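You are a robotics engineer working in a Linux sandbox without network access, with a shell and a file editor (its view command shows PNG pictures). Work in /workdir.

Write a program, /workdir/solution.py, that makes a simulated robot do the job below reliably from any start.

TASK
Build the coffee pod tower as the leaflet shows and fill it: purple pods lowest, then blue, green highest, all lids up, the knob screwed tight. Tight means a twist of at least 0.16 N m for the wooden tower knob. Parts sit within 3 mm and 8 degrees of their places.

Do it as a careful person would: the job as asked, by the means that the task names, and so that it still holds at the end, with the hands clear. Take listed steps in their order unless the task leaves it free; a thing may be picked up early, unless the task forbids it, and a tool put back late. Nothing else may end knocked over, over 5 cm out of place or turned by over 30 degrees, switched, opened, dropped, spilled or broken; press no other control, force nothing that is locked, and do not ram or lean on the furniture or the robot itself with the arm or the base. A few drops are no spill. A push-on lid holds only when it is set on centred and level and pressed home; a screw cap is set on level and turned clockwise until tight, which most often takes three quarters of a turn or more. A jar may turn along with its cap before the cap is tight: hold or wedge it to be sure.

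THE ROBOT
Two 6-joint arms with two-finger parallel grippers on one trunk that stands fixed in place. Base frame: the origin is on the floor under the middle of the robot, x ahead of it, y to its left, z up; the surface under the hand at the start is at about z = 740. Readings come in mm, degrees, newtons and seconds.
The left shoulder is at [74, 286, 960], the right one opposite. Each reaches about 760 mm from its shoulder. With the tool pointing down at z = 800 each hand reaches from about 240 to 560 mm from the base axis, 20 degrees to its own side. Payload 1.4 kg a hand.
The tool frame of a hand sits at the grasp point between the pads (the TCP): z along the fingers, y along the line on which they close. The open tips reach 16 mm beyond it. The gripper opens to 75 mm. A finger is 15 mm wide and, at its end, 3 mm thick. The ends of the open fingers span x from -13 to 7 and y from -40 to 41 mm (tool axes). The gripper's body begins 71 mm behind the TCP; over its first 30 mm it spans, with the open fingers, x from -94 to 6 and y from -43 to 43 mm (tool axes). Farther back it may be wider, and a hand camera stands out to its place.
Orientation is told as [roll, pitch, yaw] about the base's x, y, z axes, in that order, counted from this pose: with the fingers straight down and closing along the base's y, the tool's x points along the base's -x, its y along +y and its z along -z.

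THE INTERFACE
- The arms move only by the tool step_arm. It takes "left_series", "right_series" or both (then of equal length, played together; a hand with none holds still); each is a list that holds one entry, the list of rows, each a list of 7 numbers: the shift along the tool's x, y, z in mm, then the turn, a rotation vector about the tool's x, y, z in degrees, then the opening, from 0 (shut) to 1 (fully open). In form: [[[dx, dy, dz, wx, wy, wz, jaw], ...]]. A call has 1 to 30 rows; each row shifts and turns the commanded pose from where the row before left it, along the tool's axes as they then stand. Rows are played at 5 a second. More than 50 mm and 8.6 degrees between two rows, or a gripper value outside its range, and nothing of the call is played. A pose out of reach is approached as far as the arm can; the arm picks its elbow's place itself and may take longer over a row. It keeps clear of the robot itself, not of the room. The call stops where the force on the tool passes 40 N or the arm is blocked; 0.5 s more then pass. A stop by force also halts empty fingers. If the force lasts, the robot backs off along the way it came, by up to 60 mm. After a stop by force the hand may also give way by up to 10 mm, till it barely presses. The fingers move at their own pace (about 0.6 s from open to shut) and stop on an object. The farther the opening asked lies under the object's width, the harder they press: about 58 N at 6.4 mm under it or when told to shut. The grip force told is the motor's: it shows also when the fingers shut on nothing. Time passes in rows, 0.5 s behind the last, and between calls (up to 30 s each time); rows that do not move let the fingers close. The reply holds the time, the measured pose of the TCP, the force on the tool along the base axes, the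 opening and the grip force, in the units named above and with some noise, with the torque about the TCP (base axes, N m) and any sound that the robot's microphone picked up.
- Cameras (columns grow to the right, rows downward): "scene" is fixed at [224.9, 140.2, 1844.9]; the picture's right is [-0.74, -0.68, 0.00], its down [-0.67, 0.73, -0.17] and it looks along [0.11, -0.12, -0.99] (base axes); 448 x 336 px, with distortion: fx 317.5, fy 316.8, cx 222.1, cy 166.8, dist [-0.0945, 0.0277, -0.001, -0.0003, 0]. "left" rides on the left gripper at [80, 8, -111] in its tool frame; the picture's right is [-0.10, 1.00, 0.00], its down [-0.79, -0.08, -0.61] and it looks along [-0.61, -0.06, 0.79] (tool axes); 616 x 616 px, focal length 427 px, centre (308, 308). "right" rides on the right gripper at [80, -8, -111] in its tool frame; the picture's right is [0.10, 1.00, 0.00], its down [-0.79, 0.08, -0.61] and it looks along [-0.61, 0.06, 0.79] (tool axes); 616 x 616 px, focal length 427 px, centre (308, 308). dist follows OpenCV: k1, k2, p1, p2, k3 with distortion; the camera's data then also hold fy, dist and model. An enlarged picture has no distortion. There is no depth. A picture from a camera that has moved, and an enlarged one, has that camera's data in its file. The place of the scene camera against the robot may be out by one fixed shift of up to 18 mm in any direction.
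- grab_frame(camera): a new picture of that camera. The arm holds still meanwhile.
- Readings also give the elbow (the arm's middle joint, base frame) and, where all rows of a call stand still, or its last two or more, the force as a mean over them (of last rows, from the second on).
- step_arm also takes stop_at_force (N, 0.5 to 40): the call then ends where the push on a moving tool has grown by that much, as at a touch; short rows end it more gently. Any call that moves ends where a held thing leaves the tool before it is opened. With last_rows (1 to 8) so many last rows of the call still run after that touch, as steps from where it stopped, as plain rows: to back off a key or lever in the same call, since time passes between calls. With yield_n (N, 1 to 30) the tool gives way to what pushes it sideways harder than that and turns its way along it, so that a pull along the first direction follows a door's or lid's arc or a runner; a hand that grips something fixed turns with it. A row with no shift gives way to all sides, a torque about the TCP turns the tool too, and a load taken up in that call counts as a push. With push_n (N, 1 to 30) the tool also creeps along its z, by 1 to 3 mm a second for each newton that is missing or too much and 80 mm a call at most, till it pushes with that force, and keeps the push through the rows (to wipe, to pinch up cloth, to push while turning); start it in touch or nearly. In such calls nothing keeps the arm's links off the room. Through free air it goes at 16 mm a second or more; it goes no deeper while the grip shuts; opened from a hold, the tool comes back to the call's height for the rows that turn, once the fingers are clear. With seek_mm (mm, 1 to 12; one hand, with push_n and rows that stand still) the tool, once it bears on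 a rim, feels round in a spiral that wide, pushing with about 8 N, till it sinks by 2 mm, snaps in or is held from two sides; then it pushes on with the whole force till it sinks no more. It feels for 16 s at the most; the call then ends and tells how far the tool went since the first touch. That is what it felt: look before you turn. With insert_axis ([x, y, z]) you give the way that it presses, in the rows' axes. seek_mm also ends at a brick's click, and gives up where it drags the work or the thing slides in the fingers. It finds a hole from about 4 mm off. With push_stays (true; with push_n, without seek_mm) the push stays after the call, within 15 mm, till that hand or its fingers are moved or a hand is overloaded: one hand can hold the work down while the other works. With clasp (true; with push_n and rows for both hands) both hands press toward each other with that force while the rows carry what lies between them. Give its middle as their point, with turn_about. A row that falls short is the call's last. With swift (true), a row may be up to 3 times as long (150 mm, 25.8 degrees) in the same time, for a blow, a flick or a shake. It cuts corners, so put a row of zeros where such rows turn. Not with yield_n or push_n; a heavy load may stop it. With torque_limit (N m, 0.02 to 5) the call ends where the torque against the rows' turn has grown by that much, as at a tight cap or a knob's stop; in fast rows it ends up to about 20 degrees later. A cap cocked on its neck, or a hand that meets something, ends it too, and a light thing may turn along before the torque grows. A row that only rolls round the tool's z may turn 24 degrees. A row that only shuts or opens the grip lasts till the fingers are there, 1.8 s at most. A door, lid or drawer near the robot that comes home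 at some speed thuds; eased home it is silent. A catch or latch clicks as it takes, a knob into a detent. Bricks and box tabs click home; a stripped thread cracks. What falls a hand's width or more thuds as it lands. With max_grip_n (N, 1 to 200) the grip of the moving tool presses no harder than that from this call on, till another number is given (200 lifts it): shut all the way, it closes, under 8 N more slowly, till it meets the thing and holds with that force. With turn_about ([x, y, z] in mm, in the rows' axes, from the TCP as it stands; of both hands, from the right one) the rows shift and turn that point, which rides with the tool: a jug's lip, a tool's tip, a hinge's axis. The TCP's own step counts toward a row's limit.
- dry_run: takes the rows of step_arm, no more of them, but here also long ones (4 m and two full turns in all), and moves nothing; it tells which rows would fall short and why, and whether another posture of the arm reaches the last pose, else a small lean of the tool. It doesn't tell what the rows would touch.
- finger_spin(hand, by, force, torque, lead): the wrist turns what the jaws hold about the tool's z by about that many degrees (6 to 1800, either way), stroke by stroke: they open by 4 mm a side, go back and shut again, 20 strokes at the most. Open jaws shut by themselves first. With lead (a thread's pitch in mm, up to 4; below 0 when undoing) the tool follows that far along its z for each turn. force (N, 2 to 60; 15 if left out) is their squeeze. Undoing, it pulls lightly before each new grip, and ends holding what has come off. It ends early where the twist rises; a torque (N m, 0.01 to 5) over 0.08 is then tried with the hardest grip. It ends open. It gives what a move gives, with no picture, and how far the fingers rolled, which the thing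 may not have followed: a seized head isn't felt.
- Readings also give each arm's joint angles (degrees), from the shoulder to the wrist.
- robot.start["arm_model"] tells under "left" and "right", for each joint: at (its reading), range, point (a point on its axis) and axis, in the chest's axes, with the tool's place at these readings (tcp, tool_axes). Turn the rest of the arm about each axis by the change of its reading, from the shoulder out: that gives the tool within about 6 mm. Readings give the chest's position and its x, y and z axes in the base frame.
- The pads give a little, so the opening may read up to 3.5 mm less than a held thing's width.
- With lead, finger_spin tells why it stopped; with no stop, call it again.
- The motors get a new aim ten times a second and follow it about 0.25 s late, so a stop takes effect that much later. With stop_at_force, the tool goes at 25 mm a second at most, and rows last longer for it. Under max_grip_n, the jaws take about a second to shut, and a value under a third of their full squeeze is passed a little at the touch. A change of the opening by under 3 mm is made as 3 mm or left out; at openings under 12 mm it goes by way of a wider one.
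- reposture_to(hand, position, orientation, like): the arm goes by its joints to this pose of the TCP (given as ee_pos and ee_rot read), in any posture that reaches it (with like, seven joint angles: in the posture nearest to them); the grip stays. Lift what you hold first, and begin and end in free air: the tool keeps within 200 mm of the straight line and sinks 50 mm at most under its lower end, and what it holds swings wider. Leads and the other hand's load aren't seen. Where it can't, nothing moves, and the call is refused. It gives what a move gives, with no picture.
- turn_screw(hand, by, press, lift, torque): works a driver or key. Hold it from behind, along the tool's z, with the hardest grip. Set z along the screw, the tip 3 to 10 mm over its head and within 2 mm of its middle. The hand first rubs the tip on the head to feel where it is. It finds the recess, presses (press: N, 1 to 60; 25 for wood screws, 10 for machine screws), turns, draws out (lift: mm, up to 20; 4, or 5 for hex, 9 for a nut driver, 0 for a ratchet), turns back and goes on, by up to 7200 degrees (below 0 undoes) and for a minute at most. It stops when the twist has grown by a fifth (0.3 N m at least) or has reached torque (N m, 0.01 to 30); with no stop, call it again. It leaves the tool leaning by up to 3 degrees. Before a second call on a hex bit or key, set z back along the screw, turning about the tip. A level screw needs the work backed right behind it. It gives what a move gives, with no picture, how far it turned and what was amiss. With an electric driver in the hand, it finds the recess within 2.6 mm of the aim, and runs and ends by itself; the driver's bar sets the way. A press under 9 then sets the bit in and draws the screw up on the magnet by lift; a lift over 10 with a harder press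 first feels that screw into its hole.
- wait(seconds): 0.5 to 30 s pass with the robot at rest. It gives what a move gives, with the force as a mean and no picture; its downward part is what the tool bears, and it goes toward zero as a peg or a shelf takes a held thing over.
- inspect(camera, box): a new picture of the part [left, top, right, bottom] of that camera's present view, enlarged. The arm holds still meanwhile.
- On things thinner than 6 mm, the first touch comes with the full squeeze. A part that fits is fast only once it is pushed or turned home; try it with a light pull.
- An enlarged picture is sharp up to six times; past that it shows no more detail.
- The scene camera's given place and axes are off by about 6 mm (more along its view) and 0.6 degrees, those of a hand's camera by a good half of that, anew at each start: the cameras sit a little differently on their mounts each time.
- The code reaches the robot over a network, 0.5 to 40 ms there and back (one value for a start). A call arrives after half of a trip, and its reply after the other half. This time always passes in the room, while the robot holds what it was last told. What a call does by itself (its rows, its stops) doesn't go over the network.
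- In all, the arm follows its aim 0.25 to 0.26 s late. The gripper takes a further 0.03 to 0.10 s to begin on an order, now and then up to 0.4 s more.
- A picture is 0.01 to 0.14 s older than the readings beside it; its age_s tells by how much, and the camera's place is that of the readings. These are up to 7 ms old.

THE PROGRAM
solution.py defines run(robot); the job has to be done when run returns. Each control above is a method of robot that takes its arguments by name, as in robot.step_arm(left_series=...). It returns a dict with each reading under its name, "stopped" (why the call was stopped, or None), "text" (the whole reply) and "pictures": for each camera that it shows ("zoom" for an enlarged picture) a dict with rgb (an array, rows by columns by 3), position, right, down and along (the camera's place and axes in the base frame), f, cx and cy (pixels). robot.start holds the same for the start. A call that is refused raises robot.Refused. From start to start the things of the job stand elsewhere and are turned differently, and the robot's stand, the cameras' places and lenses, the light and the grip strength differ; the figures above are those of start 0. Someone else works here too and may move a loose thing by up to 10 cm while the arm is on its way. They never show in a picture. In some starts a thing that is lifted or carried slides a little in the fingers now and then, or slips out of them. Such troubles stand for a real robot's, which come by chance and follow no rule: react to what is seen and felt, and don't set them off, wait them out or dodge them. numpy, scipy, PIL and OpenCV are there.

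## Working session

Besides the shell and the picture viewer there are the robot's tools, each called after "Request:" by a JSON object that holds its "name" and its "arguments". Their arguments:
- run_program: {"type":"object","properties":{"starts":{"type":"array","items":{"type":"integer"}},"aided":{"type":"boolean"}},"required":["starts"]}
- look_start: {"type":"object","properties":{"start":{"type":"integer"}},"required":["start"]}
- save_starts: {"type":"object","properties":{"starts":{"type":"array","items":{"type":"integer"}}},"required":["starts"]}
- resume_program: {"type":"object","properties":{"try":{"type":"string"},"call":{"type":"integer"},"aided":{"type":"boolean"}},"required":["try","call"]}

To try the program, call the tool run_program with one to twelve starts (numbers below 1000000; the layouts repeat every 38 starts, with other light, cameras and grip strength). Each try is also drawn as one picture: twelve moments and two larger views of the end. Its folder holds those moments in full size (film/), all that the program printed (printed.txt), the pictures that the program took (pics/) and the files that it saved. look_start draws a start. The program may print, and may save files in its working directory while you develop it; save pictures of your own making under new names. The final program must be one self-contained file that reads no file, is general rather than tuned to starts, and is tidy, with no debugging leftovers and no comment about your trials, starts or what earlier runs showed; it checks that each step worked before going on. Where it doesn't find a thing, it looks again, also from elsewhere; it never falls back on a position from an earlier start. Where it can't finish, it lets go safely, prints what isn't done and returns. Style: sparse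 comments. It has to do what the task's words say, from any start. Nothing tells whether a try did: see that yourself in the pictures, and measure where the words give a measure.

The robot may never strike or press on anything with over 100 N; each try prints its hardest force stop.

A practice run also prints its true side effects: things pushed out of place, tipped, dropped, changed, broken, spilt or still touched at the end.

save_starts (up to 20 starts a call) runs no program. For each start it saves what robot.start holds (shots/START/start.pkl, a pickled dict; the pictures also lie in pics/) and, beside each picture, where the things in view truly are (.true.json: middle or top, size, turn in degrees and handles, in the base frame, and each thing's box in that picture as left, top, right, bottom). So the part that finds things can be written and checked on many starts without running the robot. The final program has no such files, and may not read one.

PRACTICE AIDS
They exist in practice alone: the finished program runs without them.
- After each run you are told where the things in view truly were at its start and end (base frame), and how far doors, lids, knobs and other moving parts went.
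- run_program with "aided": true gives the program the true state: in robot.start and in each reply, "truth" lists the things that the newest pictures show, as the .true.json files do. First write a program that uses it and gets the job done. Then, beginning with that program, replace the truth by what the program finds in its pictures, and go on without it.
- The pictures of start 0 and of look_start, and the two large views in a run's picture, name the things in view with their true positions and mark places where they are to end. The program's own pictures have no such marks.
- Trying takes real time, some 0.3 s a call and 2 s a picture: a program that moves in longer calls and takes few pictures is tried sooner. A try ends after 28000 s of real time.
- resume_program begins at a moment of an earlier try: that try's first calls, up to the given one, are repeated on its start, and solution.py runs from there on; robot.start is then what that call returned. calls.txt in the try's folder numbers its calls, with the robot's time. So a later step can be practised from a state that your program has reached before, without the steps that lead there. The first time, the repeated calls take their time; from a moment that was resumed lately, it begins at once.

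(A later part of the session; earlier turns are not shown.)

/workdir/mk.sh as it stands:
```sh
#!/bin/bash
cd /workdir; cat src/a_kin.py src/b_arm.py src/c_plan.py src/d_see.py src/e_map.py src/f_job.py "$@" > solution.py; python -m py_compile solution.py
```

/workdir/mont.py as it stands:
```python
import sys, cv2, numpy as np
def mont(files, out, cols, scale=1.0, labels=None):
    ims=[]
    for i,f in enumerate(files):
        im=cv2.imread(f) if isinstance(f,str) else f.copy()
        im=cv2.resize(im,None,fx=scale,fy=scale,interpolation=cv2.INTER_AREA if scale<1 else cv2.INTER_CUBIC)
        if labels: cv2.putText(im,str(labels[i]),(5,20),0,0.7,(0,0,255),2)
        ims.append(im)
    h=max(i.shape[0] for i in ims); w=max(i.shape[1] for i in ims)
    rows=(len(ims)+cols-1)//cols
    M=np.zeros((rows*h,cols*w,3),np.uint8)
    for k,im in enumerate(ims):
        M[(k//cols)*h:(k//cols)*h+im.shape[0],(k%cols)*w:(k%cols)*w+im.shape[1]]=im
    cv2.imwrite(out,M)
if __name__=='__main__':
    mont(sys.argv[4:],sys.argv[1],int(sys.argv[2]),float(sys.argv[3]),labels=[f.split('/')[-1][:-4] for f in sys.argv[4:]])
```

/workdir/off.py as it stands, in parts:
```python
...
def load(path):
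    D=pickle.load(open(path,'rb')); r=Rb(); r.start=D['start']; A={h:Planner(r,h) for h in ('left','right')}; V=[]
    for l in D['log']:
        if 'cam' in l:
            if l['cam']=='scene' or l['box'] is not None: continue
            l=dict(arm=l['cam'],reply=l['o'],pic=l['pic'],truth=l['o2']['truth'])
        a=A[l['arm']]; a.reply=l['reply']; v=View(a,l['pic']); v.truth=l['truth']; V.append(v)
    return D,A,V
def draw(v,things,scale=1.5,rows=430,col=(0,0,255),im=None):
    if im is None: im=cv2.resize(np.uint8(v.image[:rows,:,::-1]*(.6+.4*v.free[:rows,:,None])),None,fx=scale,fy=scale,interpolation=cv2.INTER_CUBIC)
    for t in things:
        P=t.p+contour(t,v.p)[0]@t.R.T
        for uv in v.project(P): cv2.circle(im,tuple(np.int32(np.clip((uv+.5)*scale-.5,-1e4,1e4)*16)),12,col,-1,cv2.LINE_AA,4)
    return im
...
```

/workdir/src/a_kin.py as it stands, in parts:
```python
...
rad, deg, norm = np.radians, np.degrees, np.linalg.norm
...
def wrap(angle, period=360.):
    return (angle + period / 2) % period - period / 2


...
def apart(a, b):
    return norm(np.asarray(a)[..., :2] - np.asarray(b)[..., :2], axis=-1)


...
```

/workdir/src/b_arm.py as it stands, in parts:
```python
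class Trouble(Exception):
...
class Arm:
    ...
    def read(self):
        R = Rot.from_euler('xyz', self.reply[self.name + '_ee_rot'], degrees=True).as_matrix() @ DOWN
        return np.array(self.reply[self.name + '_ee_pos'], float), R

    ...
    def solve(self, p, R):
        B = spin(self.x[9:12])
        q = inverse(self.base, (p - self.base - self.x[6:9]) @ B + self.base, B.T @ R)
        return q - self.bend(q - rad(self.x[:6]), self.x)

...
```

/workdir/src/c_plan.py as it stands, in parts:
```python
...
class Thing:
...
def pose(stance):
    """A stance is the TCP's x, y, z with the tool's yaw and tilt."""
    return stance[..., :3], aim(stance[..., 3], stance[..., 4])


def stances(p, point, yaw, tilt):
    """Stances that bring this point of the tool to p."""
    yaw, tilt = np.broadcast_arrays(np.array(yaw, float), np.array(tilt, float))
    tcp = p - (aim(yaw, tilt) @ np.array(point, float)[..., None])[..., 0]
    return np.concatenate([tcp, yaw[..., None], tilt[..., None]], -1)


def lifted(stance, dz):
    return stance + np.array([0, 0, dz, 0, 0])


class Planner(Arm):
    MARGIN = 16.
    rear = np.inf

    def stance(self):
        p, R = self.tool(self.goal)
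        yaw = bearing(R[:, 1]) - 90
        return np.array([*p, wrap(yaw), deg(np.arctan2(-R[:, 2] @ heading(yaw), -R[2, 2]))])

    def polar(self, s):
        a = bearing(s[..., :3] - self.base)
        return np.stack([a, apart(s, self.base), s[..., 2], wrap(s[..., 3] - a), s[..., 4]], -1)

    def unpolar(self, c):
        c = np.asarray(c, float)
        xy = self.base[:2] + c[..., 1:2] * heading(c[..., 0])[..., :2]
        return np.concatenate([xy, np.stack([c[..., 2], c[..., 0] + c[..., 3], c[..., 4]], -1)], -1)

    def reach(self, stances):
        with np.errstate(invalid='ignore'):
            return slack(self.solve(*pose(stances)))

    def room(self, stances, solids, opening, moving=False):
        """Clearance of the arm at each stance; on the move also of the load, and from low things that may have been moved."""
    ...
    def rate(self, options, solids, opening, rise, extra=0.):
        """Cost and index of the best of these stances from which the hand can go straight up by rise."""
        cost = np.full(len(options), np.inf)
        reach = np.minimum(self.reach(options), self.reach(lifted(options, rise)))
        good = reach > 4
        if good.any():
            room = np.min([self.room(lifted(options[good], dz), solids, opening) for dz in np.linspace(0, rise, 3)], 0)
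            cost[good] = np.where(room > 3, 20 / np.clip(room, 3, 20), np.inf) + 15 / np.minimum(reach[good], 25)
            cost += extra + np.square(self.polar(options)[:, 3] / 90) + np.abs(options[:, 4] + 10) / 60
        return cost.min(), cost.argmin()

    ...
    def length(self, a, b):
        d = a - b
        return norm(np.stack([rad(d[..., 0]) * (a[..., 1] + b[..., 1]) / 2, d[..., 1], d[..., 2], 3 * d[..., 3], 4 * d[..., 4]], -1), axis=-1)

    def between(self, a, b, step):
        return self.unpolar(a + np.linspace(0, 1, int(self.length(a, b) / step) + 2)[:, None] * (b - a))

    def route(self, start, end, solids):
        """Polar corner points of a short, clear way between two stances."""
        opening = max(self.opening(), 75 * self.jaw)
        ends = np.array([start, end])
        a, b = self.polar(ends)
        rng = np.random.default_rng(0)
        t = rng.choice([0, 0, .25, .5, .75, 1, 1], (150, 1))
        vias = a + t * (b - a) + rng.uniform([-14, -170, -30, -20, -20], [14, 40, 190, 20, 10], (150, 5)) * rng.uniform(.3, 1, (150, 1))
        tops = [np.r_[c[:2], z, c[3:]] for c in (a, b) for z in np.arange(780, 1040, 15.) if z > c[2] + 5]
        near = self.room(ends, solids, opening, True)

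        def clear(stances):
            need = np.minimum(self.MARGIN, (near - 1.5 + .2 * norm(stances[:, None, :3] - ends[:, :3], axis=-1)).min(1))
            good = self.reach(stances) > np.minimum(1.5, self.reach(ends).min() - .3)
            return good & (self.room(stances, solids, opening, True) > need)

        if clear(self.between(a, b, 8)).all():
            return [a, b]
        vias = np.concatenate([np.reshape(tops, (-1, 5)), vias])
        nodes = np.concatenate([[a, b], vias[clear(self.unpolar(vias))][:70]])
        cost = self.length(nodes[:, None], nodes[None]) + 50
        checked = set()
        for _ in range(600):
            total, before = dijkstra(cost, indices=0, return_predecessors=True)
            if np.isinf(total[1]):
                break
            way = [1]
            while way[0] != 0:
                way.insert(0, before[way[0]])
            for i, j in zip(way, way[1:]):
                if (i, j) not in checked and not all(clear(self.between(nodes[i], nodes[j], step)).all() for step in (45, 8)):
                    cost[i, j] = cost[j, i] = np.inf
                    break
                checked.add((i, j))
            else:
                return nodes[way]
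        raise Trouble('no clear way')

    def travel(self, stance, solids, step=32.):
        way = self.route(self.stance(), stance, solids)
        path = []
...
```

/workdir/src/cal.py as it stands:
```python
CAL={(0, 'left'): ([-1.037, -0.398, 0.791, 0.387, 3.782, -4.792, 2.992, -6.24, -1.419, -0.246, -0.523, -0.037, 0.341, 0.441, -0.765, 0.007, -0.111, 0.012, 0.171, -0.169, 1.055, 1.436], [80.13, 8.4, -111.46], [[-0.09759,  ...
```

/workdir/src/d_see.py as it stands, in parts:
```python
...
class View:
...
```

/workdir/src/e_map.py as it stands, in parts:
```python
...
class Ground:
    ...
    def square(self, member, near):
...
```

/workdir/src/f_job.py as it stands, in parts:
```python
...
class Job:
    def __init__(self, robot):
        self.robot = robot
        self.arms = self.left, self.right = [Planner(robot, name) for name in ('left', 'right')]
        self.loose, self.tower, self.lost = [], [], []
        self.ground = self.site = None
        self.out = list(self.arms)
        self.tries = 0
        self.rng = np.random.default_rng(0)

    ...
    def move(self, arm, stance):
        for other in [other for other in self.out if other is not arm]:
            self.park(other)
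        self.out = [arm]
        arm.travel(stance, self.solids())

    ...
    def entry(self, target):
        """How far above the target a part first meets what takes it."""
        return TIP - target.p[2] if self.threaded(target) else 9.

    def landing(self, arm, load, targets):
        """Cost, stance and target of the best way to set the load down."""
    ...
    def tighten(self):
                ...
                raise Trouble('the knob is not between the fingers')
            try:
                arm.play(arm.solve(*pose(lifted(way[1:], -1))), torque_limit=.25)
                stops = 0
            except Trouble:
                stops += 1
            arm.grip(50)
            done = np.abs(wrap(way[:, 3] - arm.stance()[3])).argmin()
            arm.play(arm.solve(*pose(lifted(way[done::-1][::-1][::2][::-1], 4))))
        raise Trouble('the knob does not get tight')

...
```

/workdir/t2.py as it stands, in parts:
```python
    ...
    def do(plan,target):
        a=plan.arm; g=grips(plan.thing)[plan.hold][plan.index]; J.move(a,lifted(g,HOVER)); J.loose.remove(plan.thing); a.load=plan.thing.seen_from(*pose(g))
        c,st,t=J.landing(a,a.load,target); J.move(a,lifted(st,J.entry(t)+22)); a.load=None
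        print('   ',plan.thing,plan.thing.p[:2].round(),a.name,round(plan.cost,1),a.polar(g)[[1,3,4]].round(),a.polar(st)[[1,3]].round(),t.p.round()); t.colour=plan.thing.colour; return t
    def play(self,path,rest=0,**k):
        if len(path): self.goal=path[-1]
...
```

```bash
cd /workdir && python - <<'E'
def sub(f,a,b,n=1):
    s=open(f).read(); assert a in s,(f,a); open(f,'w').write(s.replace(a,b) if n==0 else s.replace(a,b,n))
f='src/c_plan.py'
s=open(f).read()
a=s.index('    def route(')
s=s[:a]+'''    def route(self, start, end, solids):
        """Polar corner points of a short, clear way between two stances."""
        opening = max(self.opening(), 75 * self.jaw)
        ends = np.array([start, end])
        a, b = self.polar(ends)
        near, tight = self.room(ends, solids, opening, True), min(1.5, self.reach(ends).min() - .3)

        def clear(stances):
            need = np.minimum(margin, (near - 1.5 + .2 * norm(stances[:, None, :3] - ends[:, :3], axis=-1)).min(1))
            return (self.reach(stances) > tight) & (self.room(stances, solids, opening, True) > need)

        def free(one, other):
            return all(clear(self.between(one, other, step)).all() for step in (45, 8))

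        rungs = [(r, z, keep) for z in (max(a[2], b[2]) + 10, 930, 1000, 1030) for r, keep in ((900, 1), (390, 1), (290, .3))]
        ladder = [[c[0], min(c[1], r), max(c[2], z), c[3] * keep, c[4] * keep] for c in (a, b) for r, z, keep in rungs]
        rng = np.random.default_rng(0)
        t = rng.choice([0, 0, .25, .5, .75, 1, 1], (300, 1))
        vias = a + t * (b - a) + rng.uniform([-20, -200, -30, -40, -25], [20, 50, 220, 40, 10], (300, 5)) * rng.uniform(.2, 1, (300, 1))
        for margin, count in ((16, 12), (16, 60), (9, 70)):
            if free(a, b):
                return [a, b]
            nodes = np.unique(np.concatenate([ladder, vias[:4 * count]]), axis=0)
            nodes = np.concatenate([[a, b], nodes[clear(self.unpolar(nodes))]])
            cost, checked = self.length(nodes[:, None], nodes[None]) + 50, set()
            for _ in range(12 * count):
                total, before = dijkstra(cost, indices=0, return_predecessors=True)
                if np.isinf(total[1]):
                    break
                way = [1]
                while way[0] != 0:
                    way.insert(0, before[way[0]])
                for i, j in sorted(zip(way, way[1:]), key=min):
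                    if (i, j) not in checked and not free(nodes[i], nodes[j]):
                        cost[i, j] = cost[j, i] = np.inf
                        break
                    checked.add((i, j))
                else:
                    return nodes[way]
        self.shunned.append((end, np.inf))
        raise Trouble('there is no clear way')

    def travel(self, stance, solids, step=32.):
        way = self.route(self.stance(), stance, solids)
        path = []
        for a, b in zip(way, way[1:]):
            q = self.solve(*pose(self.between(a, b, step)[1:]))
            path += [*q, q[-1]]
        self.lag = np.zeros(6)
        self.play(path)
'''
s=s.replace("""        for margin, count in ((16, 12), (16, 60), (9, 70)):
            if free(a, b):
                return [a, b]
            nodes = np.unique(np.concatenate([ladder, vias[:4 * count]]), axis=0)
""","""        for margin, count, rounds in ((16, 0, 300), (16, 100, 900), (9, 200, 1500)):
            if free(a, b):
                return [a, b]
            nodes = np.unique(np.concatenate([ladder, vias[:count]]), axis=0)
""").replace("range(12 * count)","range(rounds)").replace("(300, 1)","(200, 1)").replace("(300, 5)","(200, 5)")
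s=s.replace("""    MARGIN = 16.
    rear = np.inf
""","""    rear = np.inf

    def __init__(self, robot, name):
        super().__init__(robot, name)
        self.shunned = []
""")
s=s.replace("""            cost += extra + np.square(self.polar(options)[:, 3] / 90) + np.abs(options[:, 4] + 10) / 60
""","""            _, radius, _, twist, tilt = self.polar(options).T
            cost += extra + np.square((radius - 360) / 150) + np.square(twist / 80) + np.abs(tilt + 10) / 60
            for stance, penalty in self.shunned:
                cost[(apart(options, stance) < 15) & (np.abs(wrap(options[:, 3] - stance[3])) < 25)] += penalty
""")
open(f,'w').write(s)
s=open('t2.py').read()
s=s.replace("c,st,t=J.landing(a,a.load,target); J.move(a,lifted(st,J.entry(t)+22)); a.load=None","a.jaw=0; a.reply=dict(a.reply); a.reply[a.name+'_opening']=GRASP[a.load.kind].width; c,st,t=J.landing(a,a.load,target); t1=time.time(); J.move(a,lifted(st,J.entry(t)+22)); a.reply[a.name+'_opening']=GRASP[a.load.kind].opening; a.load=None")
s=s.replace("t.p.round()); t.colour","t.p.round(),round(time.time()-t1,1)); t.colour")
open('t2.py','w').write(s)
E
export OMP_NUM_THREADS=1; (python t2.py 3 > o0.txt 2>&1 & python t2.py 6 > o7.txt 2>&1; wait); cat o0.txt o7.txt
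```

```text
3 site [402.  52. 740.] r [np.float64(422.0), np.float64(491.0)] post reach [21.26 30.03 64.44 60.59 55.84]
    green pod [422.  40.] right 6.6 [496.  -3. -30.] [561.   9.] [ 586. -100.  744.] 0.2
yaw 47.01864647812235
    tier [418. 239.] left 6.2 [321. -25. -40.] [392. -43.] [402.  52. 756.] 0.2
    purple pod [ 409. -106.] right 5.4 [397.  21.   0.] [457. -82.] [404.   2. 759.] 0.1
    purple pod [ 488. -181.] right 6.3 [442. -26. -40.] [455. -50.] [352.  50. 759.] 0.3
  relay    purple pod [ 568. -263.] right 4.9 [508. -44. -20.] [398.  10.] [ 406. -100.  744.] 0.3
    purple pod [ 406. -100.] left 6.8 [527.   9. -40.] [393. -60.] [400. 102. 759.] 1.2
  relay    purple pod [ 384. -435.] right 3.3 [349.   3. -10.] [398.  10.] [ 406. -100.  744.] 0.4
    purple pod [ 406. -100.] left 12.7 [530. 109.   0.] [461.  12.] [452.  54. 759.] 3.2
    sleeve [ 478. -341.] right 5.6 [418.  -4. -30.] [488.   4.] [402.  52. 778.] 0.3
    tier [592. 239.] left 6.0 [496. -42. -40.] [382.  43.] [402.  52. 818.] 0.2
    blue pod [ 508. -102.] right 5.8 [488. -14. -40.] [454. -30.] [352.  50. 821.] 0.4
    blue pod [ 408. -261.] right 5.9 [349.  44. -40.] [456.  59.] [404.   2. 821.] 0.2
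    blue pod [ 567. -180.] right 9.7 [519.  27. -20.] [525.  30.] [400. 102. 821.] 7.6
    blue pod [ 563. -362.] right 9.4 [504.  -3. -20.] [526. -32.] [452.  54. 821.] 0.2
    sleeve [ 645. -347.] right 7.8 [584.   5. -30.] [488.   4.] [402.  52. 840.] 0.3
    tier [590. 411.] left 5.3 [499.   7. -40.] [382.  13.] [402.  52. 880.] 0.2
    green pod [ 408. -182.] right 4.3 [365.   1. -20.] [454. -30.] [352.  50. 883.] 0.2
    green pod [ 490. -264.] right 5.4 [429.  -5. -30.] [456.  59.] [404.   2. 883.] 0.3
    green pod [ 410. -341.] right 5.4 [350.  -3. -30.] [525.  20.] [400. 102. 883.] 5.0
    green pod [ 586. -100.] right 8.4 [561.  -1. -30.] [527. -42.] [452.  54. 883.] 0.2
    sleeve [ 644. -133.] right 13.2 [605.   4. -40.] [487.   4.] [402.  52. 902.] 0.2
    washer [479. 352.] left 4.6 [419.   3. -20.] [419.  -4.] [402.  52. 942.] 0.3
    knob [438. 526.] left 4.6 [439.  29. -20.] [422.  -4.] [402.  52. 950.] 0.4
68.62307596206665
6 site [366. 212. 740.] r [np.float64(319.0), np.float64(596.0)] post reach [67.66 55.39 41.57 41.39 38.45]
    blue pod [355. 154.] left 4.3 [327.  -4. -10.] [491. -26.] [ 346. -100.  744.] 0.3
yaw 82.79342945021804
    tier [386. 394.] left 6.8 [295.  20. -40.] [290.  47.] [366. 212. 756.] 0.2
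    purple pod [392.  80.] left 3.7 [397.   4.   0.] [348.   9.] [406. 243. 759.] 0.7
    purple pod [431. -24.] left 5.9 [491.   1. -10.] [359. -60.] [397. 172. 759.] 3.3
    purple pod [ 432. -179.] right 7.0 [390.  52. -40.] [549. -31.] [326. 181. 759.] 0.5
  relay    purple pod [601. -81.] right 7.0 [582.  -2. -30.] [495.  -4.] [418.  44. 744.] 0.2
    purple pod [418.  44.] left 5.8 [439.   6. -40.] [279. -40.] [335. 252. 759.] 1.2
    sleeve [587.  29.] left 7.4 [591.  -3. -30.] [316.  -4.] [366. 212. 778.] 0.2
    tier [558. 394.] left 6.3 [478. -45. -40.] [278. -27.] [366. 212. 818.] 0.1
    blue pod [ 346. -100.] left 4.6 [490. -26. -10.] [349.  30.] [406. 243. 821.] 0.4
    blue pod [509. -23.] left 6.6 [552. -14. -40.] [278. -30.] [335. 252. 821.] 1.0
    blue pod [ 330. -180.] right 6.5 [294. -34. -40.] [549. -11.] [326. 181. 821.] 0.1
    blue pod [ 554. -261.] right 11.3 [494.  -5. -40.] [579.  46.] [397. 172. 821.] 0.1
  relay    sleeve [ 524. -170.] right 4.5 [480.   4. -20.] [448.  -2.] [334.  56. 744.] 0.2
    sleeve [334.  56.] left 4.7 [365.   2. -20.] [317.  -4.] [366. 212. 840.] 0.3
    tier [554. 568.] left 5.8 [512. -10. -40.] [290.  32.] [366. 212. 880.] 0.2
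    green pod [351. -25.] left 3.7 [434.  -2. -10.] [358.   1.] [397. 172. 883.] 0.2
    green pod [515.  70.] left 5.2 [508.  17. -20.] [349.  50.] [406. 243. 883.] 0.4
    green pod [ 433. -103.] left 6.0 [547.  -3. -30.] [278. -10.] [335. 252. 883.] 0.8
    green pod [ 343. -268.] right 7.2 [285.  44. -40.] [549. -21.] [326. 181. 883.] 0.2
  relay    sleeve [ 576. -168.] right 4.9 [531.  -4. -20.] [402.   3.] [334.  -4. 744.] 0.1
    sleeve [334.  -4.] left 7.4 [408.  -2. -20.] [317.   6.] [366. 212. 902.] 0.4
    washer [362. 679.] left 5.0 [484.  19. -10.] [318.  -4.] [366. 212. 942.] 0.6
    knob [430. 614.] left 4.6 [484.  20. -20.] [318.  -4.] [366. 212. 950.] 0.3
55.21293258666992
```

```bash
cd /workdir && python - <<'E'
def sub(f,a,b,n=1):
    s=open(f).read(); assert a in s,(f,a); open(f,'w').write(s.replace(a,b) if n==0 else s.replace(a,b,n))
f='src/f_job.py'
sub(f,"way[done::-1][::-1][::2][::-1]","way[:done + 1:2][::-1]")
sub(f,"""        self.tries = 0
        for _ in range(14):""","""        self.tries, self.left.shunned, self.right.shunned = 0, [], []
        for _ in range(14):""")
E
./mk.sh src/dbg.py
```

```text
(no output)
```

Request:
{"name": "run_program", "arguments": {"starts": [1], "aided": true}}

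```text
start 1: the program ran to its end; ended at 1564 s after 1236 calls; force stops 0; side effects: tower tier a on the floor; tower tier c on the floor; picture: runs/021_start1/film.png
truly, at the start (base frame, mm): pod tower foot middle [527.0, 85.0, 851.0], turned -94.0 degrees; black tier middle [549.0, 445.0, 755.0], turned -92.0 degrees; purple pod middle [357.0, -59.0, 766.0], turned -90.0 degrees; purple pod middle [436.0, -138.0, 766.0], turned -20.0 degrees; purple pod middle [436.0, -296.0, 766.0], turned 50.0 degrees; purple pod middle [530.0, -230.0, 766.0], turned 82.0 degrees; chrome sleeve middle [593.0, -87.0, 764.0], turned -90.0 degrees; black tier middle [542.0, 273.0, 755.0], turned -92.0 degrees; blue pod middle [357.0, -217.0, 766.0], turned -65.0 degrees; blue pod middle [436.0, -59.0, 766.0], turned 5.0 degrees; blue pod middle [515.0, -138.0, 766.0], turned 75.0 degrees; blue pod middle [583.0, -362.0, 762.0], turned -170.0 degrees; chrome sleeve middle [474.0, -363.0, 760.0], turned -49.0 degrees; black tier middle [370.0, 280.0, 755.0], turned -92.0 degrees; green pod middle [357.0, -138.0, 766.0], turned -40.0 degrees; green pod middle [357.0, -296.0, 766.0], turned 30.0 degrees
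truly, at the end (base frame, mm): pod tower foot middle [368.0, 71.0, 851.0], turned -116.0 degrees; purple pod middle [357.0, -59.0, 766.0], turned -90.0 degrees; purple pod middle [436.0, -296.0, 766.0], turned 50.0 degrees; purple pod middle [530.0, -230.0, 766.0], turned 82.0 degrees; black tier middle [368.0, 71.0, 767.0], turned 155.0 degrees; blue pod middle [357.0, -217.0, 766.0], turned -65.0 degrees; blue pod middle [436.0, -59.0, 766.0], turned 5.0 degrees; blue pod middle [515.0, -138.0, 766.0], turned 75.0 degrees; blue pod middle [583.0, -362.0, 762.0], turned -170.0 degrees; chrome sleeve middle [474.0, -363.0, 760.0], turned -49.0 degrees; green pod middle [357.0, -296.0, 766.0], turned 30.0 degrees; green pod middle [603.0, -183.0, 766.0], turned 163.0 degrees; green pod middle [522.0, -45.0, 766.0], turned 106.0 degrees; chrome sleeve middle [352.0, -373.0, 760.0], turned 86.0 degrees; wooden tower knob middle [323.0, 445.0, 759.0], turned 47.0 degrees; pod tray middle [475.0, -177.0, 746.0], turned -90.0 degrees
Trying again: the foot is not where it was
Trying again: the tier is not where it was
Trying again: the tier is not in its place
Trying again: the tier is not in its place
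Trying again: the tier is not in its place
Trying again: the tier did not go down
Trying again: the tier did not go down
Trying again: the tier did not go down
Trying again: the tier is not in its place
Trying again: no tier is to be found
Trying again: no tier is to be found
Trying again: no tier is to be found
Trying again: no tier is to be found
Trying again: no tier is to be found
Trying again: no tier is to be found
Not finished (it failed too often)
calls 1236 views 262 time 1564.5 cpu 168 tower 1
```

```bash
cd /workdir; grep '^##' runs/021_start1/spy.txt | grep -v '^## view' | cut -c1-200 | head -90
cat > vw.py <<'E'
from off import *
def views(run):
    run=glob.glob(f'/workdir/runs/{run}*')[0]; LOG,ST=pickle.load(open(run+'/log.pkl','rb'))
    def get(k):
        l=LOG[k]; a=Planner.__new__(Planner); a.x=l['x']; a.mount=l['mount']; a.base=l['base']; a.side=np.sign(a.base[1]); a.fitted=l['fitted']; a.name=l['arm']; a.joints=lambda:l['q']; a.opening=lambda:l['opening']
        v=View(a,dict(rgb=cv2.imread(f'{run}/v{k:03d}.png')[...,::-1],f=l['f'],cx=308,cy=308),[Thing(*t) for t in l['things']]); v.log=l; return v
    return get,LOG,ST
if __name__=='__main__':
    get,LOG,ST=views(sys.argv[1]); ims=[]; ks=list(map(int,sys.argv[2:])); sc=1.5 if len(ks)<=4 else 1
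    for k in ks:
        v=get(k); F=v.log['fits']
        im=draw(v,[Thing(*f[1]) for f in F[-25:] if f[3]>.5],sc,col=(0,255,0)); draw(v,[Thing(*f[1]) for f in F[-25:] if f[3]<=.5],sc,im=im); ims.append(im)
    mont(ims,'/workdir/view/m.png',2 if len(ks)<=4 else 3,1,labels=ks)
E
```

```text
## > search (foot, tier)
## > search (foot, tier, purple pod, purple pod, purple pod, purple pod)
## STATE 0 ('set_foot', ()) cpu 84
## > search (foot)
##    follow <foot [519.1  90.7 739.2] lean 0.0 yaw -0.2> moved [-1.2  0.1 -0.6] seen 1.00 share 0.90
## > relay ((<green pod [348.5  80.2 740.7] lean 1.5 yaw -0.1>))
## < relay (plan(5.3 right <green pod [348.5  80.2 740.7] lean 1.5 yaw -0.1> [ 52.8 476.6 783.   -2.8 -20. ]), <green pod [514. -40. 744.] lean 0.0 yaw -0.1>)
## > take (plan(5.3 right <green pod [348.5  80.2 740.7] lean 1.5 yaw -0.1> [ 52.8 476.6 783.   -2.8 -20. ]))
##    follow <foot [520.4  90.6 739.8] lean 0.0 yaw -0.2> moved [ 1.4 -0.1  0.6] seen 0.59 share 0.71
##    follow <green pod [349.4  79.8 740.3] lean 0.4 yaw -0.1> moved [ 0.8 -0.4 -0.4] seen 1.00 share 0.86
## > sink ([348.4  78.6 782.6], R)
## < sink -0.80
## > put (right, (<green pod [514. -40. 744.] lean 0.0 yaw -0.1>))
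## > exact (right, <green pod [514. -40. 744.] lean 0.0 yaw -0.1>, False)
##    follow <green pod [515.1 -40.3 773.7] lean 0.6 yaw -20.1> moved [ 1.5 -0.  -0.2] seen 0.84 share 0.71
## < exact ([510.4 -41.5 783.5], R)
## > lower (right, <green pod [514. -40. 744.] lean 0.0 yaw -0.1>, [510.4 -41.5 783.5], R)
## > sink ([510.4 -41.5 796.5], R)
## < sink -0.24
## > sink ([510.4 -41.5 783. ], R)
## < sink 0.34
## < lower True
## < put <green pod [514. -40. 744.] lean 0.0 yaw -0.1>
## > search (foot)
##    follow <foot [519.1  90.4 739.2] lean 0.1 yaw -0.2> moved [ 0.1 -0.3  0. ] seen 1.00 share 0.87
## > carry_foot (<foot [519.1  90.4 739.2] lean 0.1 yaw -0.2>)
##    follow <foot [519.   91.  739.5] lean 0.1 yaw -0.2> moved [-0.1  0.7  0.3] seen 0.91 share 0.87
## > search (foot)
##    follow <foot [349.1 100.8 741.2] lean 0.1 yaw -0.2> moved [ 2.7 -1.9  1.2] seen 0.98 share 0.10
## > search (foot)
##    follow <foot [355.2  94.  740.6] lean 0.0 yaw 0.0> moved [-1.1 -1.2 -1.1] seen 1.00 share 0.95
## > feel_post (<foot [355.2  94.  740.6] lean 0.0 yaw 0.0>)
##    follow <foot [355.2  95.5 741.2] lean 0.0 yaw 0.0> moved [0.  1.4 0.6] seen 0.88 share 0.92
##    follow <foot [355.3  95.5 741. ] lean 0.0 yaw 55.0> moved [ 0.1  0.  -0.2] seen 0.89 share 0.92
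## STATE 1 ('g', ('tier',)) cpu 90
## > add (tier)
## > search (tier)
## > take (plan(6.8 left <tier [361.  285.6 744.3] lean 0.1 yaw -2.0> [-10.7 267.2 763.1  38.7 -40. ]))
##    follow <tier [361.4 288.4 742.2] lean 0.2 yaw -4.6> moved [ 0.8  2.9 -1.9] seen 0.99 share 0.07
## ! take Trouble('the tier is not where it was')
## ! add Trouble('the tier is not where it was')
## > add (tier)
## > search (tier)
##    follow <washer [423.8 431.3 742.9] lean 0.2 yaw -0.2> moved [ 0.1 -1.3 -0.1] seen 0.60 share 0.17
## > take (plan(6.4 left <tier [533.7 280.  743.3] lean 0.0 yaw -1.7> [  2.3 437.9 762.1 -34.  -40. ]))
##    follow <green pod [ 599.2 -178.3  744.1] lean 0.7 yaw -0.2> moved [-0.5 -1.2  0.8] seen 0.53 share 0.00
## > sink ([494.5 318.  762.4], R)
## < sink -0.32
## > put (left, (<tier [355.3  95.5 756. ] lean 0.0 yaw 55.0>), True)
## > exact (left, <tier [355.3  95.5 756. ] lean 0.0 yaw 55.0>, True)
##    follow <tier [354.1  97.6 984.1] lean 0.1 yaw -36.9> moved [-0.4  1.3  0. ] seen 0.67 share 0.33
## < exact ([345.  144.2 774.5], R)
## > lower (left, <tier [355.3  95.5 756. ] lean 0.0 yaw 55.0>, [344.5 144.7 774.5], R)
## > sink ([344.5 144.7 984.5], R)
## < sink 0.15
## > sink ([344.5 144.7 970.5], R)
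## < sink 0.01
## > sink ([344.5 144.7 935.5], R, 6, True)
## < sink 11.12
## > sink ([341.1 143.8 935.5], R, 6, True)
## < sink 7.43
## > sink ([347.9 145.3 935.5], R, 6, True)
## < sink 4.06
## > sink ([337.8 142.8 935.5], R, 6, True)
## < sink -1.38
## > sink ([337.8 142.8 774. ], R, 20, True)
## < sink 157.90
## < lower True
## < put <tier [355.3  95.5 756. ] lean 0.0 yaw 55.0>
## > confirm (left, <tier [355.3  95.5 756. ] lean 0.0 yaw 55.0>)
##    follow <tier [356.7  98.  753.6] lean 0.2 yaw 53.3> moved [ 1.4  2.5 -2.4] seen 0.95 share 0.20
##    follow <tier [356.6  97.5 757.1] lean 0.2 yaw 51.7> moved [ 1.3  2.  -4.9] seen 0.94 share 0.09
##    follow <tier [356.   96.  766.3] lean 0.1 yaw 52.4> moved [ 0.7  0.5 -1.7] seen 0.95 share 0.05
##    follow <tier [355.3  93.5 774.6] lean 0.0 yaw 58.1> moved [ 0.  -2.   0.6] seen 0.95 share 0.06
##    follow <tier [355.   93.8 780.6] lean 0.1 yaw 56.4> moved [-0.3 -1.7  0.6] seen 0.94 share 0.07
##    follow <tier [356.6  95.7 787.3] lean 0.2 yaw 56.8> moved [1.3 0.2 1.3] seen 0.90 share 0.08
##    follow <tier [357.5  94.1 789.1] lean 0.1 yaw 54.8> moved [ 2.3 -1.4 -2.9] seen 0.88 share 0.12
##    follow <tier [358.   93.9 794.9] lean 0.1 yaw 54.9> moved [ 2.8 -1.6 -3.1] seen 0.91 share 0.07
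##    follow <tier [356.8  95.1 802.3] lean 0.2 yaw 53.5> moved [ 1.5 -0.4 -1.7] seen 0.92 share 0.11
##    follow <tier [358.1  93.4 805.2] lean 0.3 yaw 54.4> moved [ 2.9 -2.1 -4.8] seen 0.87 share 0.07
##    follow <tier [355.3  93.3 814. ] lean 0.2 yaw 54.4> moved [ 0.  -2.2 -2. ] seen 0.87 share 0.09
##    follow <tier [352.4  95.7 825.5] lean 0.1 yaw 53.2> moved [-2.9  0.2  3.5] seen 0.84 share 0.00
##    follow <tier [350.8  97.1 831. ] lean 0.2 yaw 55.4> moved [-4.5  1.6  3. ] seen 0.85 share 0.00
##    follow <tier [356.7  94.7 830.4] lean 0.3 yaw 57.4> moved [ 1.5 -0.9 -3.6] seen 0.83 share 0.00
##    follow <tier [354.5  96.8 839.1] lean 0.2 yaw 53.5> moved [-0.8  1.3 -0.9] seen 0.83 share 0.00
##    follow <tier [356.4  94.4 845.1] lean 0.6 yaw 53.9> moved [ 1.2 -1.1 -0.9] seen 0.81 share 0.00
##    follow <tier [356.   94.7 851.2] lean 0.1 yaw 56.4> moved [ 0.7 -0.8 -0.8] seen 0.79 share 0.00
##    follow <tier [354.3  95.7 858.2] lean 0.4 yaw 53.5> moved [-1.   0.2  0.2] seen 0.77 share 0.00
##    follow <tier [354.8  95.6 864.7] lean 0.1 yaw 54.1> moved [-0.5  0.1  0.7] seen 0.75 share 0.00
##    follow <tier [354.9  96.2 870.4] lean 0.2 yaw 53.8> moved [-0.4  0.7  0.4] seen 0.73 share 0.00
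```

```bash
cd /workdir && grep -n '^## view\|^## > take\|^## > confirm\|^## > exact\|STATE' runs/021_start1/spy.txt | sed -n 34,72p | cut -c1-120; ls -la --time-style=full-iso runs/015_start*/log.pkl runs/015_start*/solution.py runs/021_start1/v000.png runs/021_start1/v035.png runs/021_start1/v050.png runs/021_start1/log.pkl
```

```text
144:## view 33 [ -4.3 336.7 832.1   1.8  20. ]
148:## view 34 [-36.9 378.5 840.1  59.4  -0. ]
152:## view 35 [ -0.  307.8 840.5 102.5  -0. ]
158:## view 36 [-17.4 251.1 902.1  31.1  -0. ]
162:## view 37 [  7.9 294.4 902.1  -1.3  -0. ]
163:## STATE 0 ('set_foot', ()) cpu 84
169:## view 38 [-25.8 430.5 894.6   1.3 -20. ]
173:## > take (plan(5.3 right <green pod [348.5  80.2 740.7] lean 1.5 yaw -0.1> [ 52.8 476.6 783.   -2.8 -20. ]))
181:## view 39 [ 52.8 476.6 833.1  -2.8 -20. ]
201:## > exact (right, <green pod [514. -40. 744.] lean 0.0 yaw -0.1>, False)
204:## view 40 [ 29.8 520.5 814.3   0.2 -20.2]
233:## view 41 [-25.8 429.4 894.    1.3 -20. ]
240:## view 42 [-24.5 434.9 905.    0.  -25. ]
271:## view 43 [-36.7 269.1 957.7   2.1 -10. ]
277:## view 44 [ -23.4  249.  1008.3  -41.2  -10. ]
281:## view 45 [-36.7 281.4 959.3   2.  -10. ]
288:## view 46 [-34.9 290.1 905.    0.  -25. ]
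321:## view 47 [-34.7 289.3 905.    0.  -25. ]
323:## STATE 1 ('g', ('tier',)) cpu 90
326:## > take (plan(6.8 left <tier [361.  285.6 744.3] lean 0.1 yaw -2.0> [-10.7 267.2 763.1  38.7 -40. ]))
331:## view 48 [ -4.7 297.4 832.    1.9 -10. ]
335:## view 49 [-10.7 266.8 812.9  38.8 -40. ]
344:## view 50 [ -1.1 279.1 901.8 -46.6  -0. ]
346:## > take (plan(6.4 left <tier [533.7 280.  743.3] lean 0.0 yaw -1.7> [  2.3 437.9 762.1 -34.  -40. ]))
351:## view 51 [ -3.6 470.1 831.    1.2 -10. ]
355:## view 52 [  2.3 436.8 811.7 -34.  -40. ]
375:## > exact (left, <tier [355.3  95.5 756. ] lean 0.0 yaw 55.0>, True)
378:## view 53 [ -28.3  325.2 1002.4  -36.8  -40.2]
443:## > confirm (left, <tier [355.3  95.5 756. ] lean 0.0 yaw 55.0>)
447:## view 54 [-36.7 284.1 922.8   2.  -20. ]
486:## view 55 [-45.6 318.9 922.8  55.9 -20. ]
525:## view 56 [-25.9 302.4 922.8 -53.8 -20. ]
568:## view 57 [-32.5 280.6 947.7 -17.2 -10. ]
575:## view 58 [-30.4 412.1 854.9 -13.8  -0. ]
579:## view 59 [-36.5 277.6 958.2  52.6  -0. ]
584:## view 60 [-51.5 351.2 958.3  51.   -0. ]
585:## > take (plan(6.5 left <tier [383.7 343.  743.8] lean 0.0 yaw -2.0> [ 15.7 298.9 762.6 -47.7 -40. ]))
590:## view 61 [  5.8 322.6 831.5   1.8 -10. ]
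594:## view 62 [ 16.  298.5 812.3 -47.7 -40. ]
-rw-r--r-- 1 agent agent 26048869 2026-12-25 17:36:10.339555843 +0000 runs/015_start1/log.pkl
-rw-r--r-- 1 agent agent    20538 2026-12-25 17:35:01.476736254 +0000 runs/015_start1/solution.py
-rw-r--r-- 1 agent agent 26048827 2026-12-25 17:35:45.691555843 +0000 runs/015_start2/log.pkl
-rw-r--r-- 1 agent agent    20538 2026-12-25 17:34:32.156926939 +0000 runs/015_start2/solution.py
-rw-r--r-- 1 agent agent 26048827 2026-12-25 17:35:42.131555843 +0000 runs/015_start3/log.pkl
-rw-r--r-- 1 agent agent    20538 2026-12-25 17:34:33.189907577 +0000 runs/015_start3/solution.py
-rw-r--r-- 1 agent agent 26048849 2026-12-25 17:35:42.615555843 +0000 runs/015_start4/log.pkl
-rw-r--r-- 1 agent agent    20538 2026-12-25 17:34:32.343912428 +0000 runs/015_start4/solution.py
-rw-r--r-- 1 agent agent 26048866 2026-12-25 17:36:08.827555843 +0000 runs/015_start5/log.pkl
-rw-r--r-- 1 agent agent    20538 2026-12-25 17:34:59.863315015 +0000 runs/015_start5/solution.py
-rw-r--r-- 1 agent agent 26048837 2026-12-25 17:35:41.239555843 +0000 runs/015_start6/log.pkl
-rw-r--r-- 1 agent agent    20538 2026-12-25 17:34:32.529792062 +0000 runs/015_start6/solution.py
-rw-r--r-- 1 agent agent  3485191 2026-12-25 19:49:02.787555843 +0000 runs/021_start1/log.pkl
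-rw-r--r-- 1 agent agent   565293 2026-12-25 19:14:57.659555843 +0000 runs/021_start1/v000.png
-rw-r--r-- 1 agent agent   559128 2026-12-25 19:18:58.727555843 +0000 runs/021_start1/v035.png
-rw-r--r-- 1 agent agent   573502 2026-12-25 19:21:48.851555843 +0000 runs/021_start1/v050.png
```

```bash
cd /workdir && python vw.py 021 49 52 53 54; sed -n 326,336p runs/021_start1/spy.txt | cut -c1-220;  sed -n 405,447p runs/021_start1/spy.txt | cut -c1-200
```

```text
## > take (plan(6.8 left <tier [361.  285.6 744.3] lean 0.1 yaw -2.0> [-10.7 267.2 763.1  38.7 -40. ]))
241 step_arm l rows 2 [0. 0. 0. 0. 0. 0.] jaw 0.75 {'max_grip_n': 200} t 378.2 F [0.2, 0.0, -0.5] T 0.0 open 55.8 0.1 p [297.7 135.6 901.1] 
242 step_arm l rows 12 [ -2.6 165.2  68.4 -12.2  13.2 -30.5] jaw 0.75  t 381.2 F [0.4, 0.1, 1.5] T -0.02 open 55.8 0.1 p [358.6 275.5 833.8] 
243 step_arm l rows 1 [0. 0. 0. 0. 0. 0.] jaw 0.75  t 381.9 F [0.0, 0.2, 0.3] T 0.01 open 55.8 0.1 p [358.6 275.5 833.8] 
244 grab_frame l rows 0  jaw 0.00 {'camera': 'left'}
## view 48 [ -4.7 297.4 832.    1.9 -10. ]
245 step_arm l rows 7 [ 44.2 -19.2  -0.3 -11.  -29.5 -27.1] jaw 0.75  t 384.1 F [0.7, -0.2, 0.4] T -0.04 open 55.8 0.0 p [322.6 250.1 812.4] 
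246 step_arm l rows 1 [0. 0. 0. 0. 0. 0.] jaw 0.75  t 384.8 F [0.7, 0.4, -1.0] T 0.01 open 55.8 0.0 p [322.6 250.2 812.3] 
247 grab_frame l rows 0  jaw 0.00 {'camera': 'left'}
## view 49 [-10.7 266.8 812.9  38.8 -40. ]
##    follow <tier [361.4 288.4 742.2] lean 0.2 yaw -4.6> moved [ 0.8  2.9 -1.9] seen 0.99 share 0.07
293 step_arm l rows 1 [ 3.6  0.2  3.9 -0.   0.3  0. ] jaw 0.00  t 428.1 F [-6.7, 7.2, 8.4] T -0.07 open 45.6 56.4 p [344.8 144.9 947.3] 
294 step_arm l rows 1 [ 3.3  0.2  3.5  0.   0.1 -0. ] jaw 0.00  t 428.9 F [-4.7, 7.2, 13.9] T -0.08 open 45.6 56.4 p [345.1 144.5 946.6] 
295 step_arm l rows 1 [-5.6 -0.4 -6.   0.   0.  -0. ] jaw 0.00  t 429.6 F [-4.0, 4.6, 6.2] T -0.01 open 45.6 56.8 p [344.9 144.5 947.3] 
## < sink 11.12
296 step_arm l rows 2 [ 0.3 -3.7 -0.5 -2.5 -0.1 -3. ] jaw 0.00  t 430.5 F [-3.1, 6.0, 8.1] T -0.12 open 45.6 56.7 p [342.3 143.8 946.9] 
## > sink ([341.1 143.8 935.5], R, 6, True)
297 step_arm l rows 1 [ 3.1  0.2  3.4 -0.2  0.2  0.1] jaw 0.00  t 431.2 F [-3.2, 6.4, 11.6] T -0.07 open 45.6 56.5 p [342.5 143.5 945.9] 
298 step_arm l rows 1 [ 2.8  0.2  3.2 -0.1  0.3 -0.1] jaw 0.00  t 431.9 F [-4.3, 8.3, 13.6] T -0.09 open 45.6 56.5 p [342.5 143.2 945. ] 
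299 step_arm l rows 1 [ 2.6  0.2  2.9 -0.   0.1  0. ] jaw 0.00  t 432.6 F [-5.0, 8.3, 14.8] T -0.09 open 45.6 57.2 p [342.7 142.8 944. ] 
300 step_arm l rows 1 [ 2.3  0.2  2.6 -0.   0.1  0. ] jaw 0.00  t 433.3 F [-5.2, 9.6, 16.9] T -0.09 open 45.6 56.9 p [343.  142.6 942.9] 
301 step_arm l rows 1 [-4.7 -0.3 -5.3  0.   0.  -0. ] jaw 0.00  t 434.1 F [-3.9, 7.2, 10.9] T -0.09 open 45.6 56.7 p [343.1 142.7 943.4] 
## < sink 7.43
302 step_arm l rows 5 [-0.7  7.3  1.2  5.   0.2  6. ] jaw 0.00  t 435.6 F [-4.6, 5.6, 10.8] T -0.02 open 45.6 56.8 p [349.5 143.4 943.2] 
## > sink ([347.9 145.3 935.5], R, 6, True)
303 step_arm l rows 1 [2.1 0.2 2.5 0.2 0.6 0.4] jaw 0.00  t 436.3 F [-4.4, 7.1, 11.8] T -0.1 open 45.6 56.7 p [350.5 143.5 942.8] 
304 step_arm l rows 1 [2.  0.2 2.3 0.1 0.3 0.2] jaw 0.00  t 437.0 F [-4.4, 8.2, 12.4] T -0.09 open 45.6 56.7 p [350.7 143.4 942.3] 
305 step_arm l rows 1 [1.8 0.1 2.1 0.  0.  0. ] jaw 0.00  t 437.7 F [-4.6, 8.0, 14.8] T -0.15 open 45.6 56.2 p [351.1 143.3 941.3] 
306 step_arm l rows 1 [1.7 0.1 1.9 0.  0.  0. ] jaw 0.00  t 438.4 F [-6.0, 7.3, 14.5] T -0.16 open 45.6 56.0 p [351.4 143.1 940.8] 
307 step_arm l rows 1 [1.7 0.1 1.9 0.  0.1 0. ] jaw 0.00  t 439.1 F [-4.8, 9.3, 16.0] T -0.19 open 45.6 56.9 p [351.6 142.7 940.4] 
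308 step_arm l rows 1 [ 1.7  0.1  2.   0.   0.1 -0. ] jaw 0.00  t 439.8 F [-4.1, 8.9, 19.7] T -0.24 open 45.6 56.6 p [352.1 142.7 939.5] 
309 step_arm l rows 1 [-5.1 -0.4 -5.9  0.   0.  -0. ] jaw 0.00  t 440.5 F [-5.4, 7.0, 11.9] T -0.09 open 45.6 56.2 p [352.1 142.6 940.3] 
## < sink 4.06
310 step_arm l rows 6 [  0.8 -10.9  -1.5  -7.6  -0.2  -9.1] jaw 0.00  t 442.3 F [-4.3, 7.5, 14.8] T -0.1 open 45.6 56.2 p [343.  140.8 940.5] 
## > sink ([337.8 142.8 935.5], R, 6, True)
311 step_arm l rows 1 [ 1.6  0.1  2.  -0.   0.2 -0.3] jaw 0.00  t 443.0 F [-4.8, 9.2, 16.3] T -0.12 open 45.6 56.1 p [342.6 140.7 939.6] 
312 step_arm l rows 1 [1.7 0.1 2.  0.2 0.1 0.1] jaw 0.00  t 443.8 F [-7.4, 9.4, 14.8] T -0.11 open 45.6 55.8 p [342.8 140.4 939.1] 
313 step_arm l rows 1 [1.7 0.2 2.  0.1 0.2 0. ] jaw 0.00  t 444.5 F [-5.8, 10.3, 17.9] T -0.19 open 45.6 55.7 p [343.6 140.1 938. ] 
314 step_arm l rows 1 [ 1.6  0.1  2.   0.   0.1 -0. ] jaw 0.00  t 445.2 F [-6.5, 10.8, 20.7] T -0.17 open 45.6 55.5 p [344.1 139.9 937.5] 
315 step_arm l rows 1 [ 1.6  0.2  2.   0.   0.1 -0. ] jaw 0.00  t 445.9 F [-8.0, 9.7, 15.8] T -0.13 open 45.6 54.8 p [344.4 139.6 934.1] 
## < sink -1.38
## > sink ([337.8 142.8 774. ], R, 20, True)
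316 step_arm l rows 3 [13.   1.2 16.2  0.   0.2  0. ] jaw 0.00  t 447.1 F [-10.7, 14.6, 26.8] T -0.36 open 45.3 54.9 p [348.7 134.5 931.9] 
317 step_arm l rows 1 [ -8.3  -0.8 -10.3   0.    0.   -0. ] jaw 0.00  t 447.8 F [-6.8, 11.0, 16.9] T -0.17 open 45.3 54.9 p [352.5 137.  932.9] 
## < sink 157.90
## < lower True
318 step_arm l rows 2 [0. 0. 0. 0. 0. 0.] jaw 0.75  t 448.9 F [-6.5, 11.7, 17.2] T -0.16 open 56.1 0.1 p [357.8 140.6 933.2] 
319 step_arm l rows 5 [-70.5  -6.2 -86.9   0.    0.   -0. ] jaw 0.75  t 450.4 F [-1.7, 0.0, -2.3] T 0.03 open 56.4 0.1 p [ 337.9  144.7 1006. ] 
## < put <tier [355.3  95.5 756. ] lean 0.0 yaw 55.0>
## > confirm (left, <tier [355.3  95.5 756. ] lean 0.0 yaw 55.0>)
320 step_arm l rows 6 [ 75.5 -43.   63.  -10.3  17.  -20.2] jaw 0.75  t 452.2 F [-0.6, 0.8, -0.1] T -0.02 open 56.4 0.0 p [288.7 129.2 923. ] 
321 step_arm l rows 1 [0. 0. 0. 0. 0. 0.] jaw 0.75  t 452.9 F [0.2, -0.4, 0.4] T 0.0 open 56.4 0.0 p [288.5 129.1 923. ] 
322 grab_frame l rows 0  jaw 0.00 {'camera': 'left'}
## view 54 [-36.7 284.1 922.8   2.  -20. ]
```

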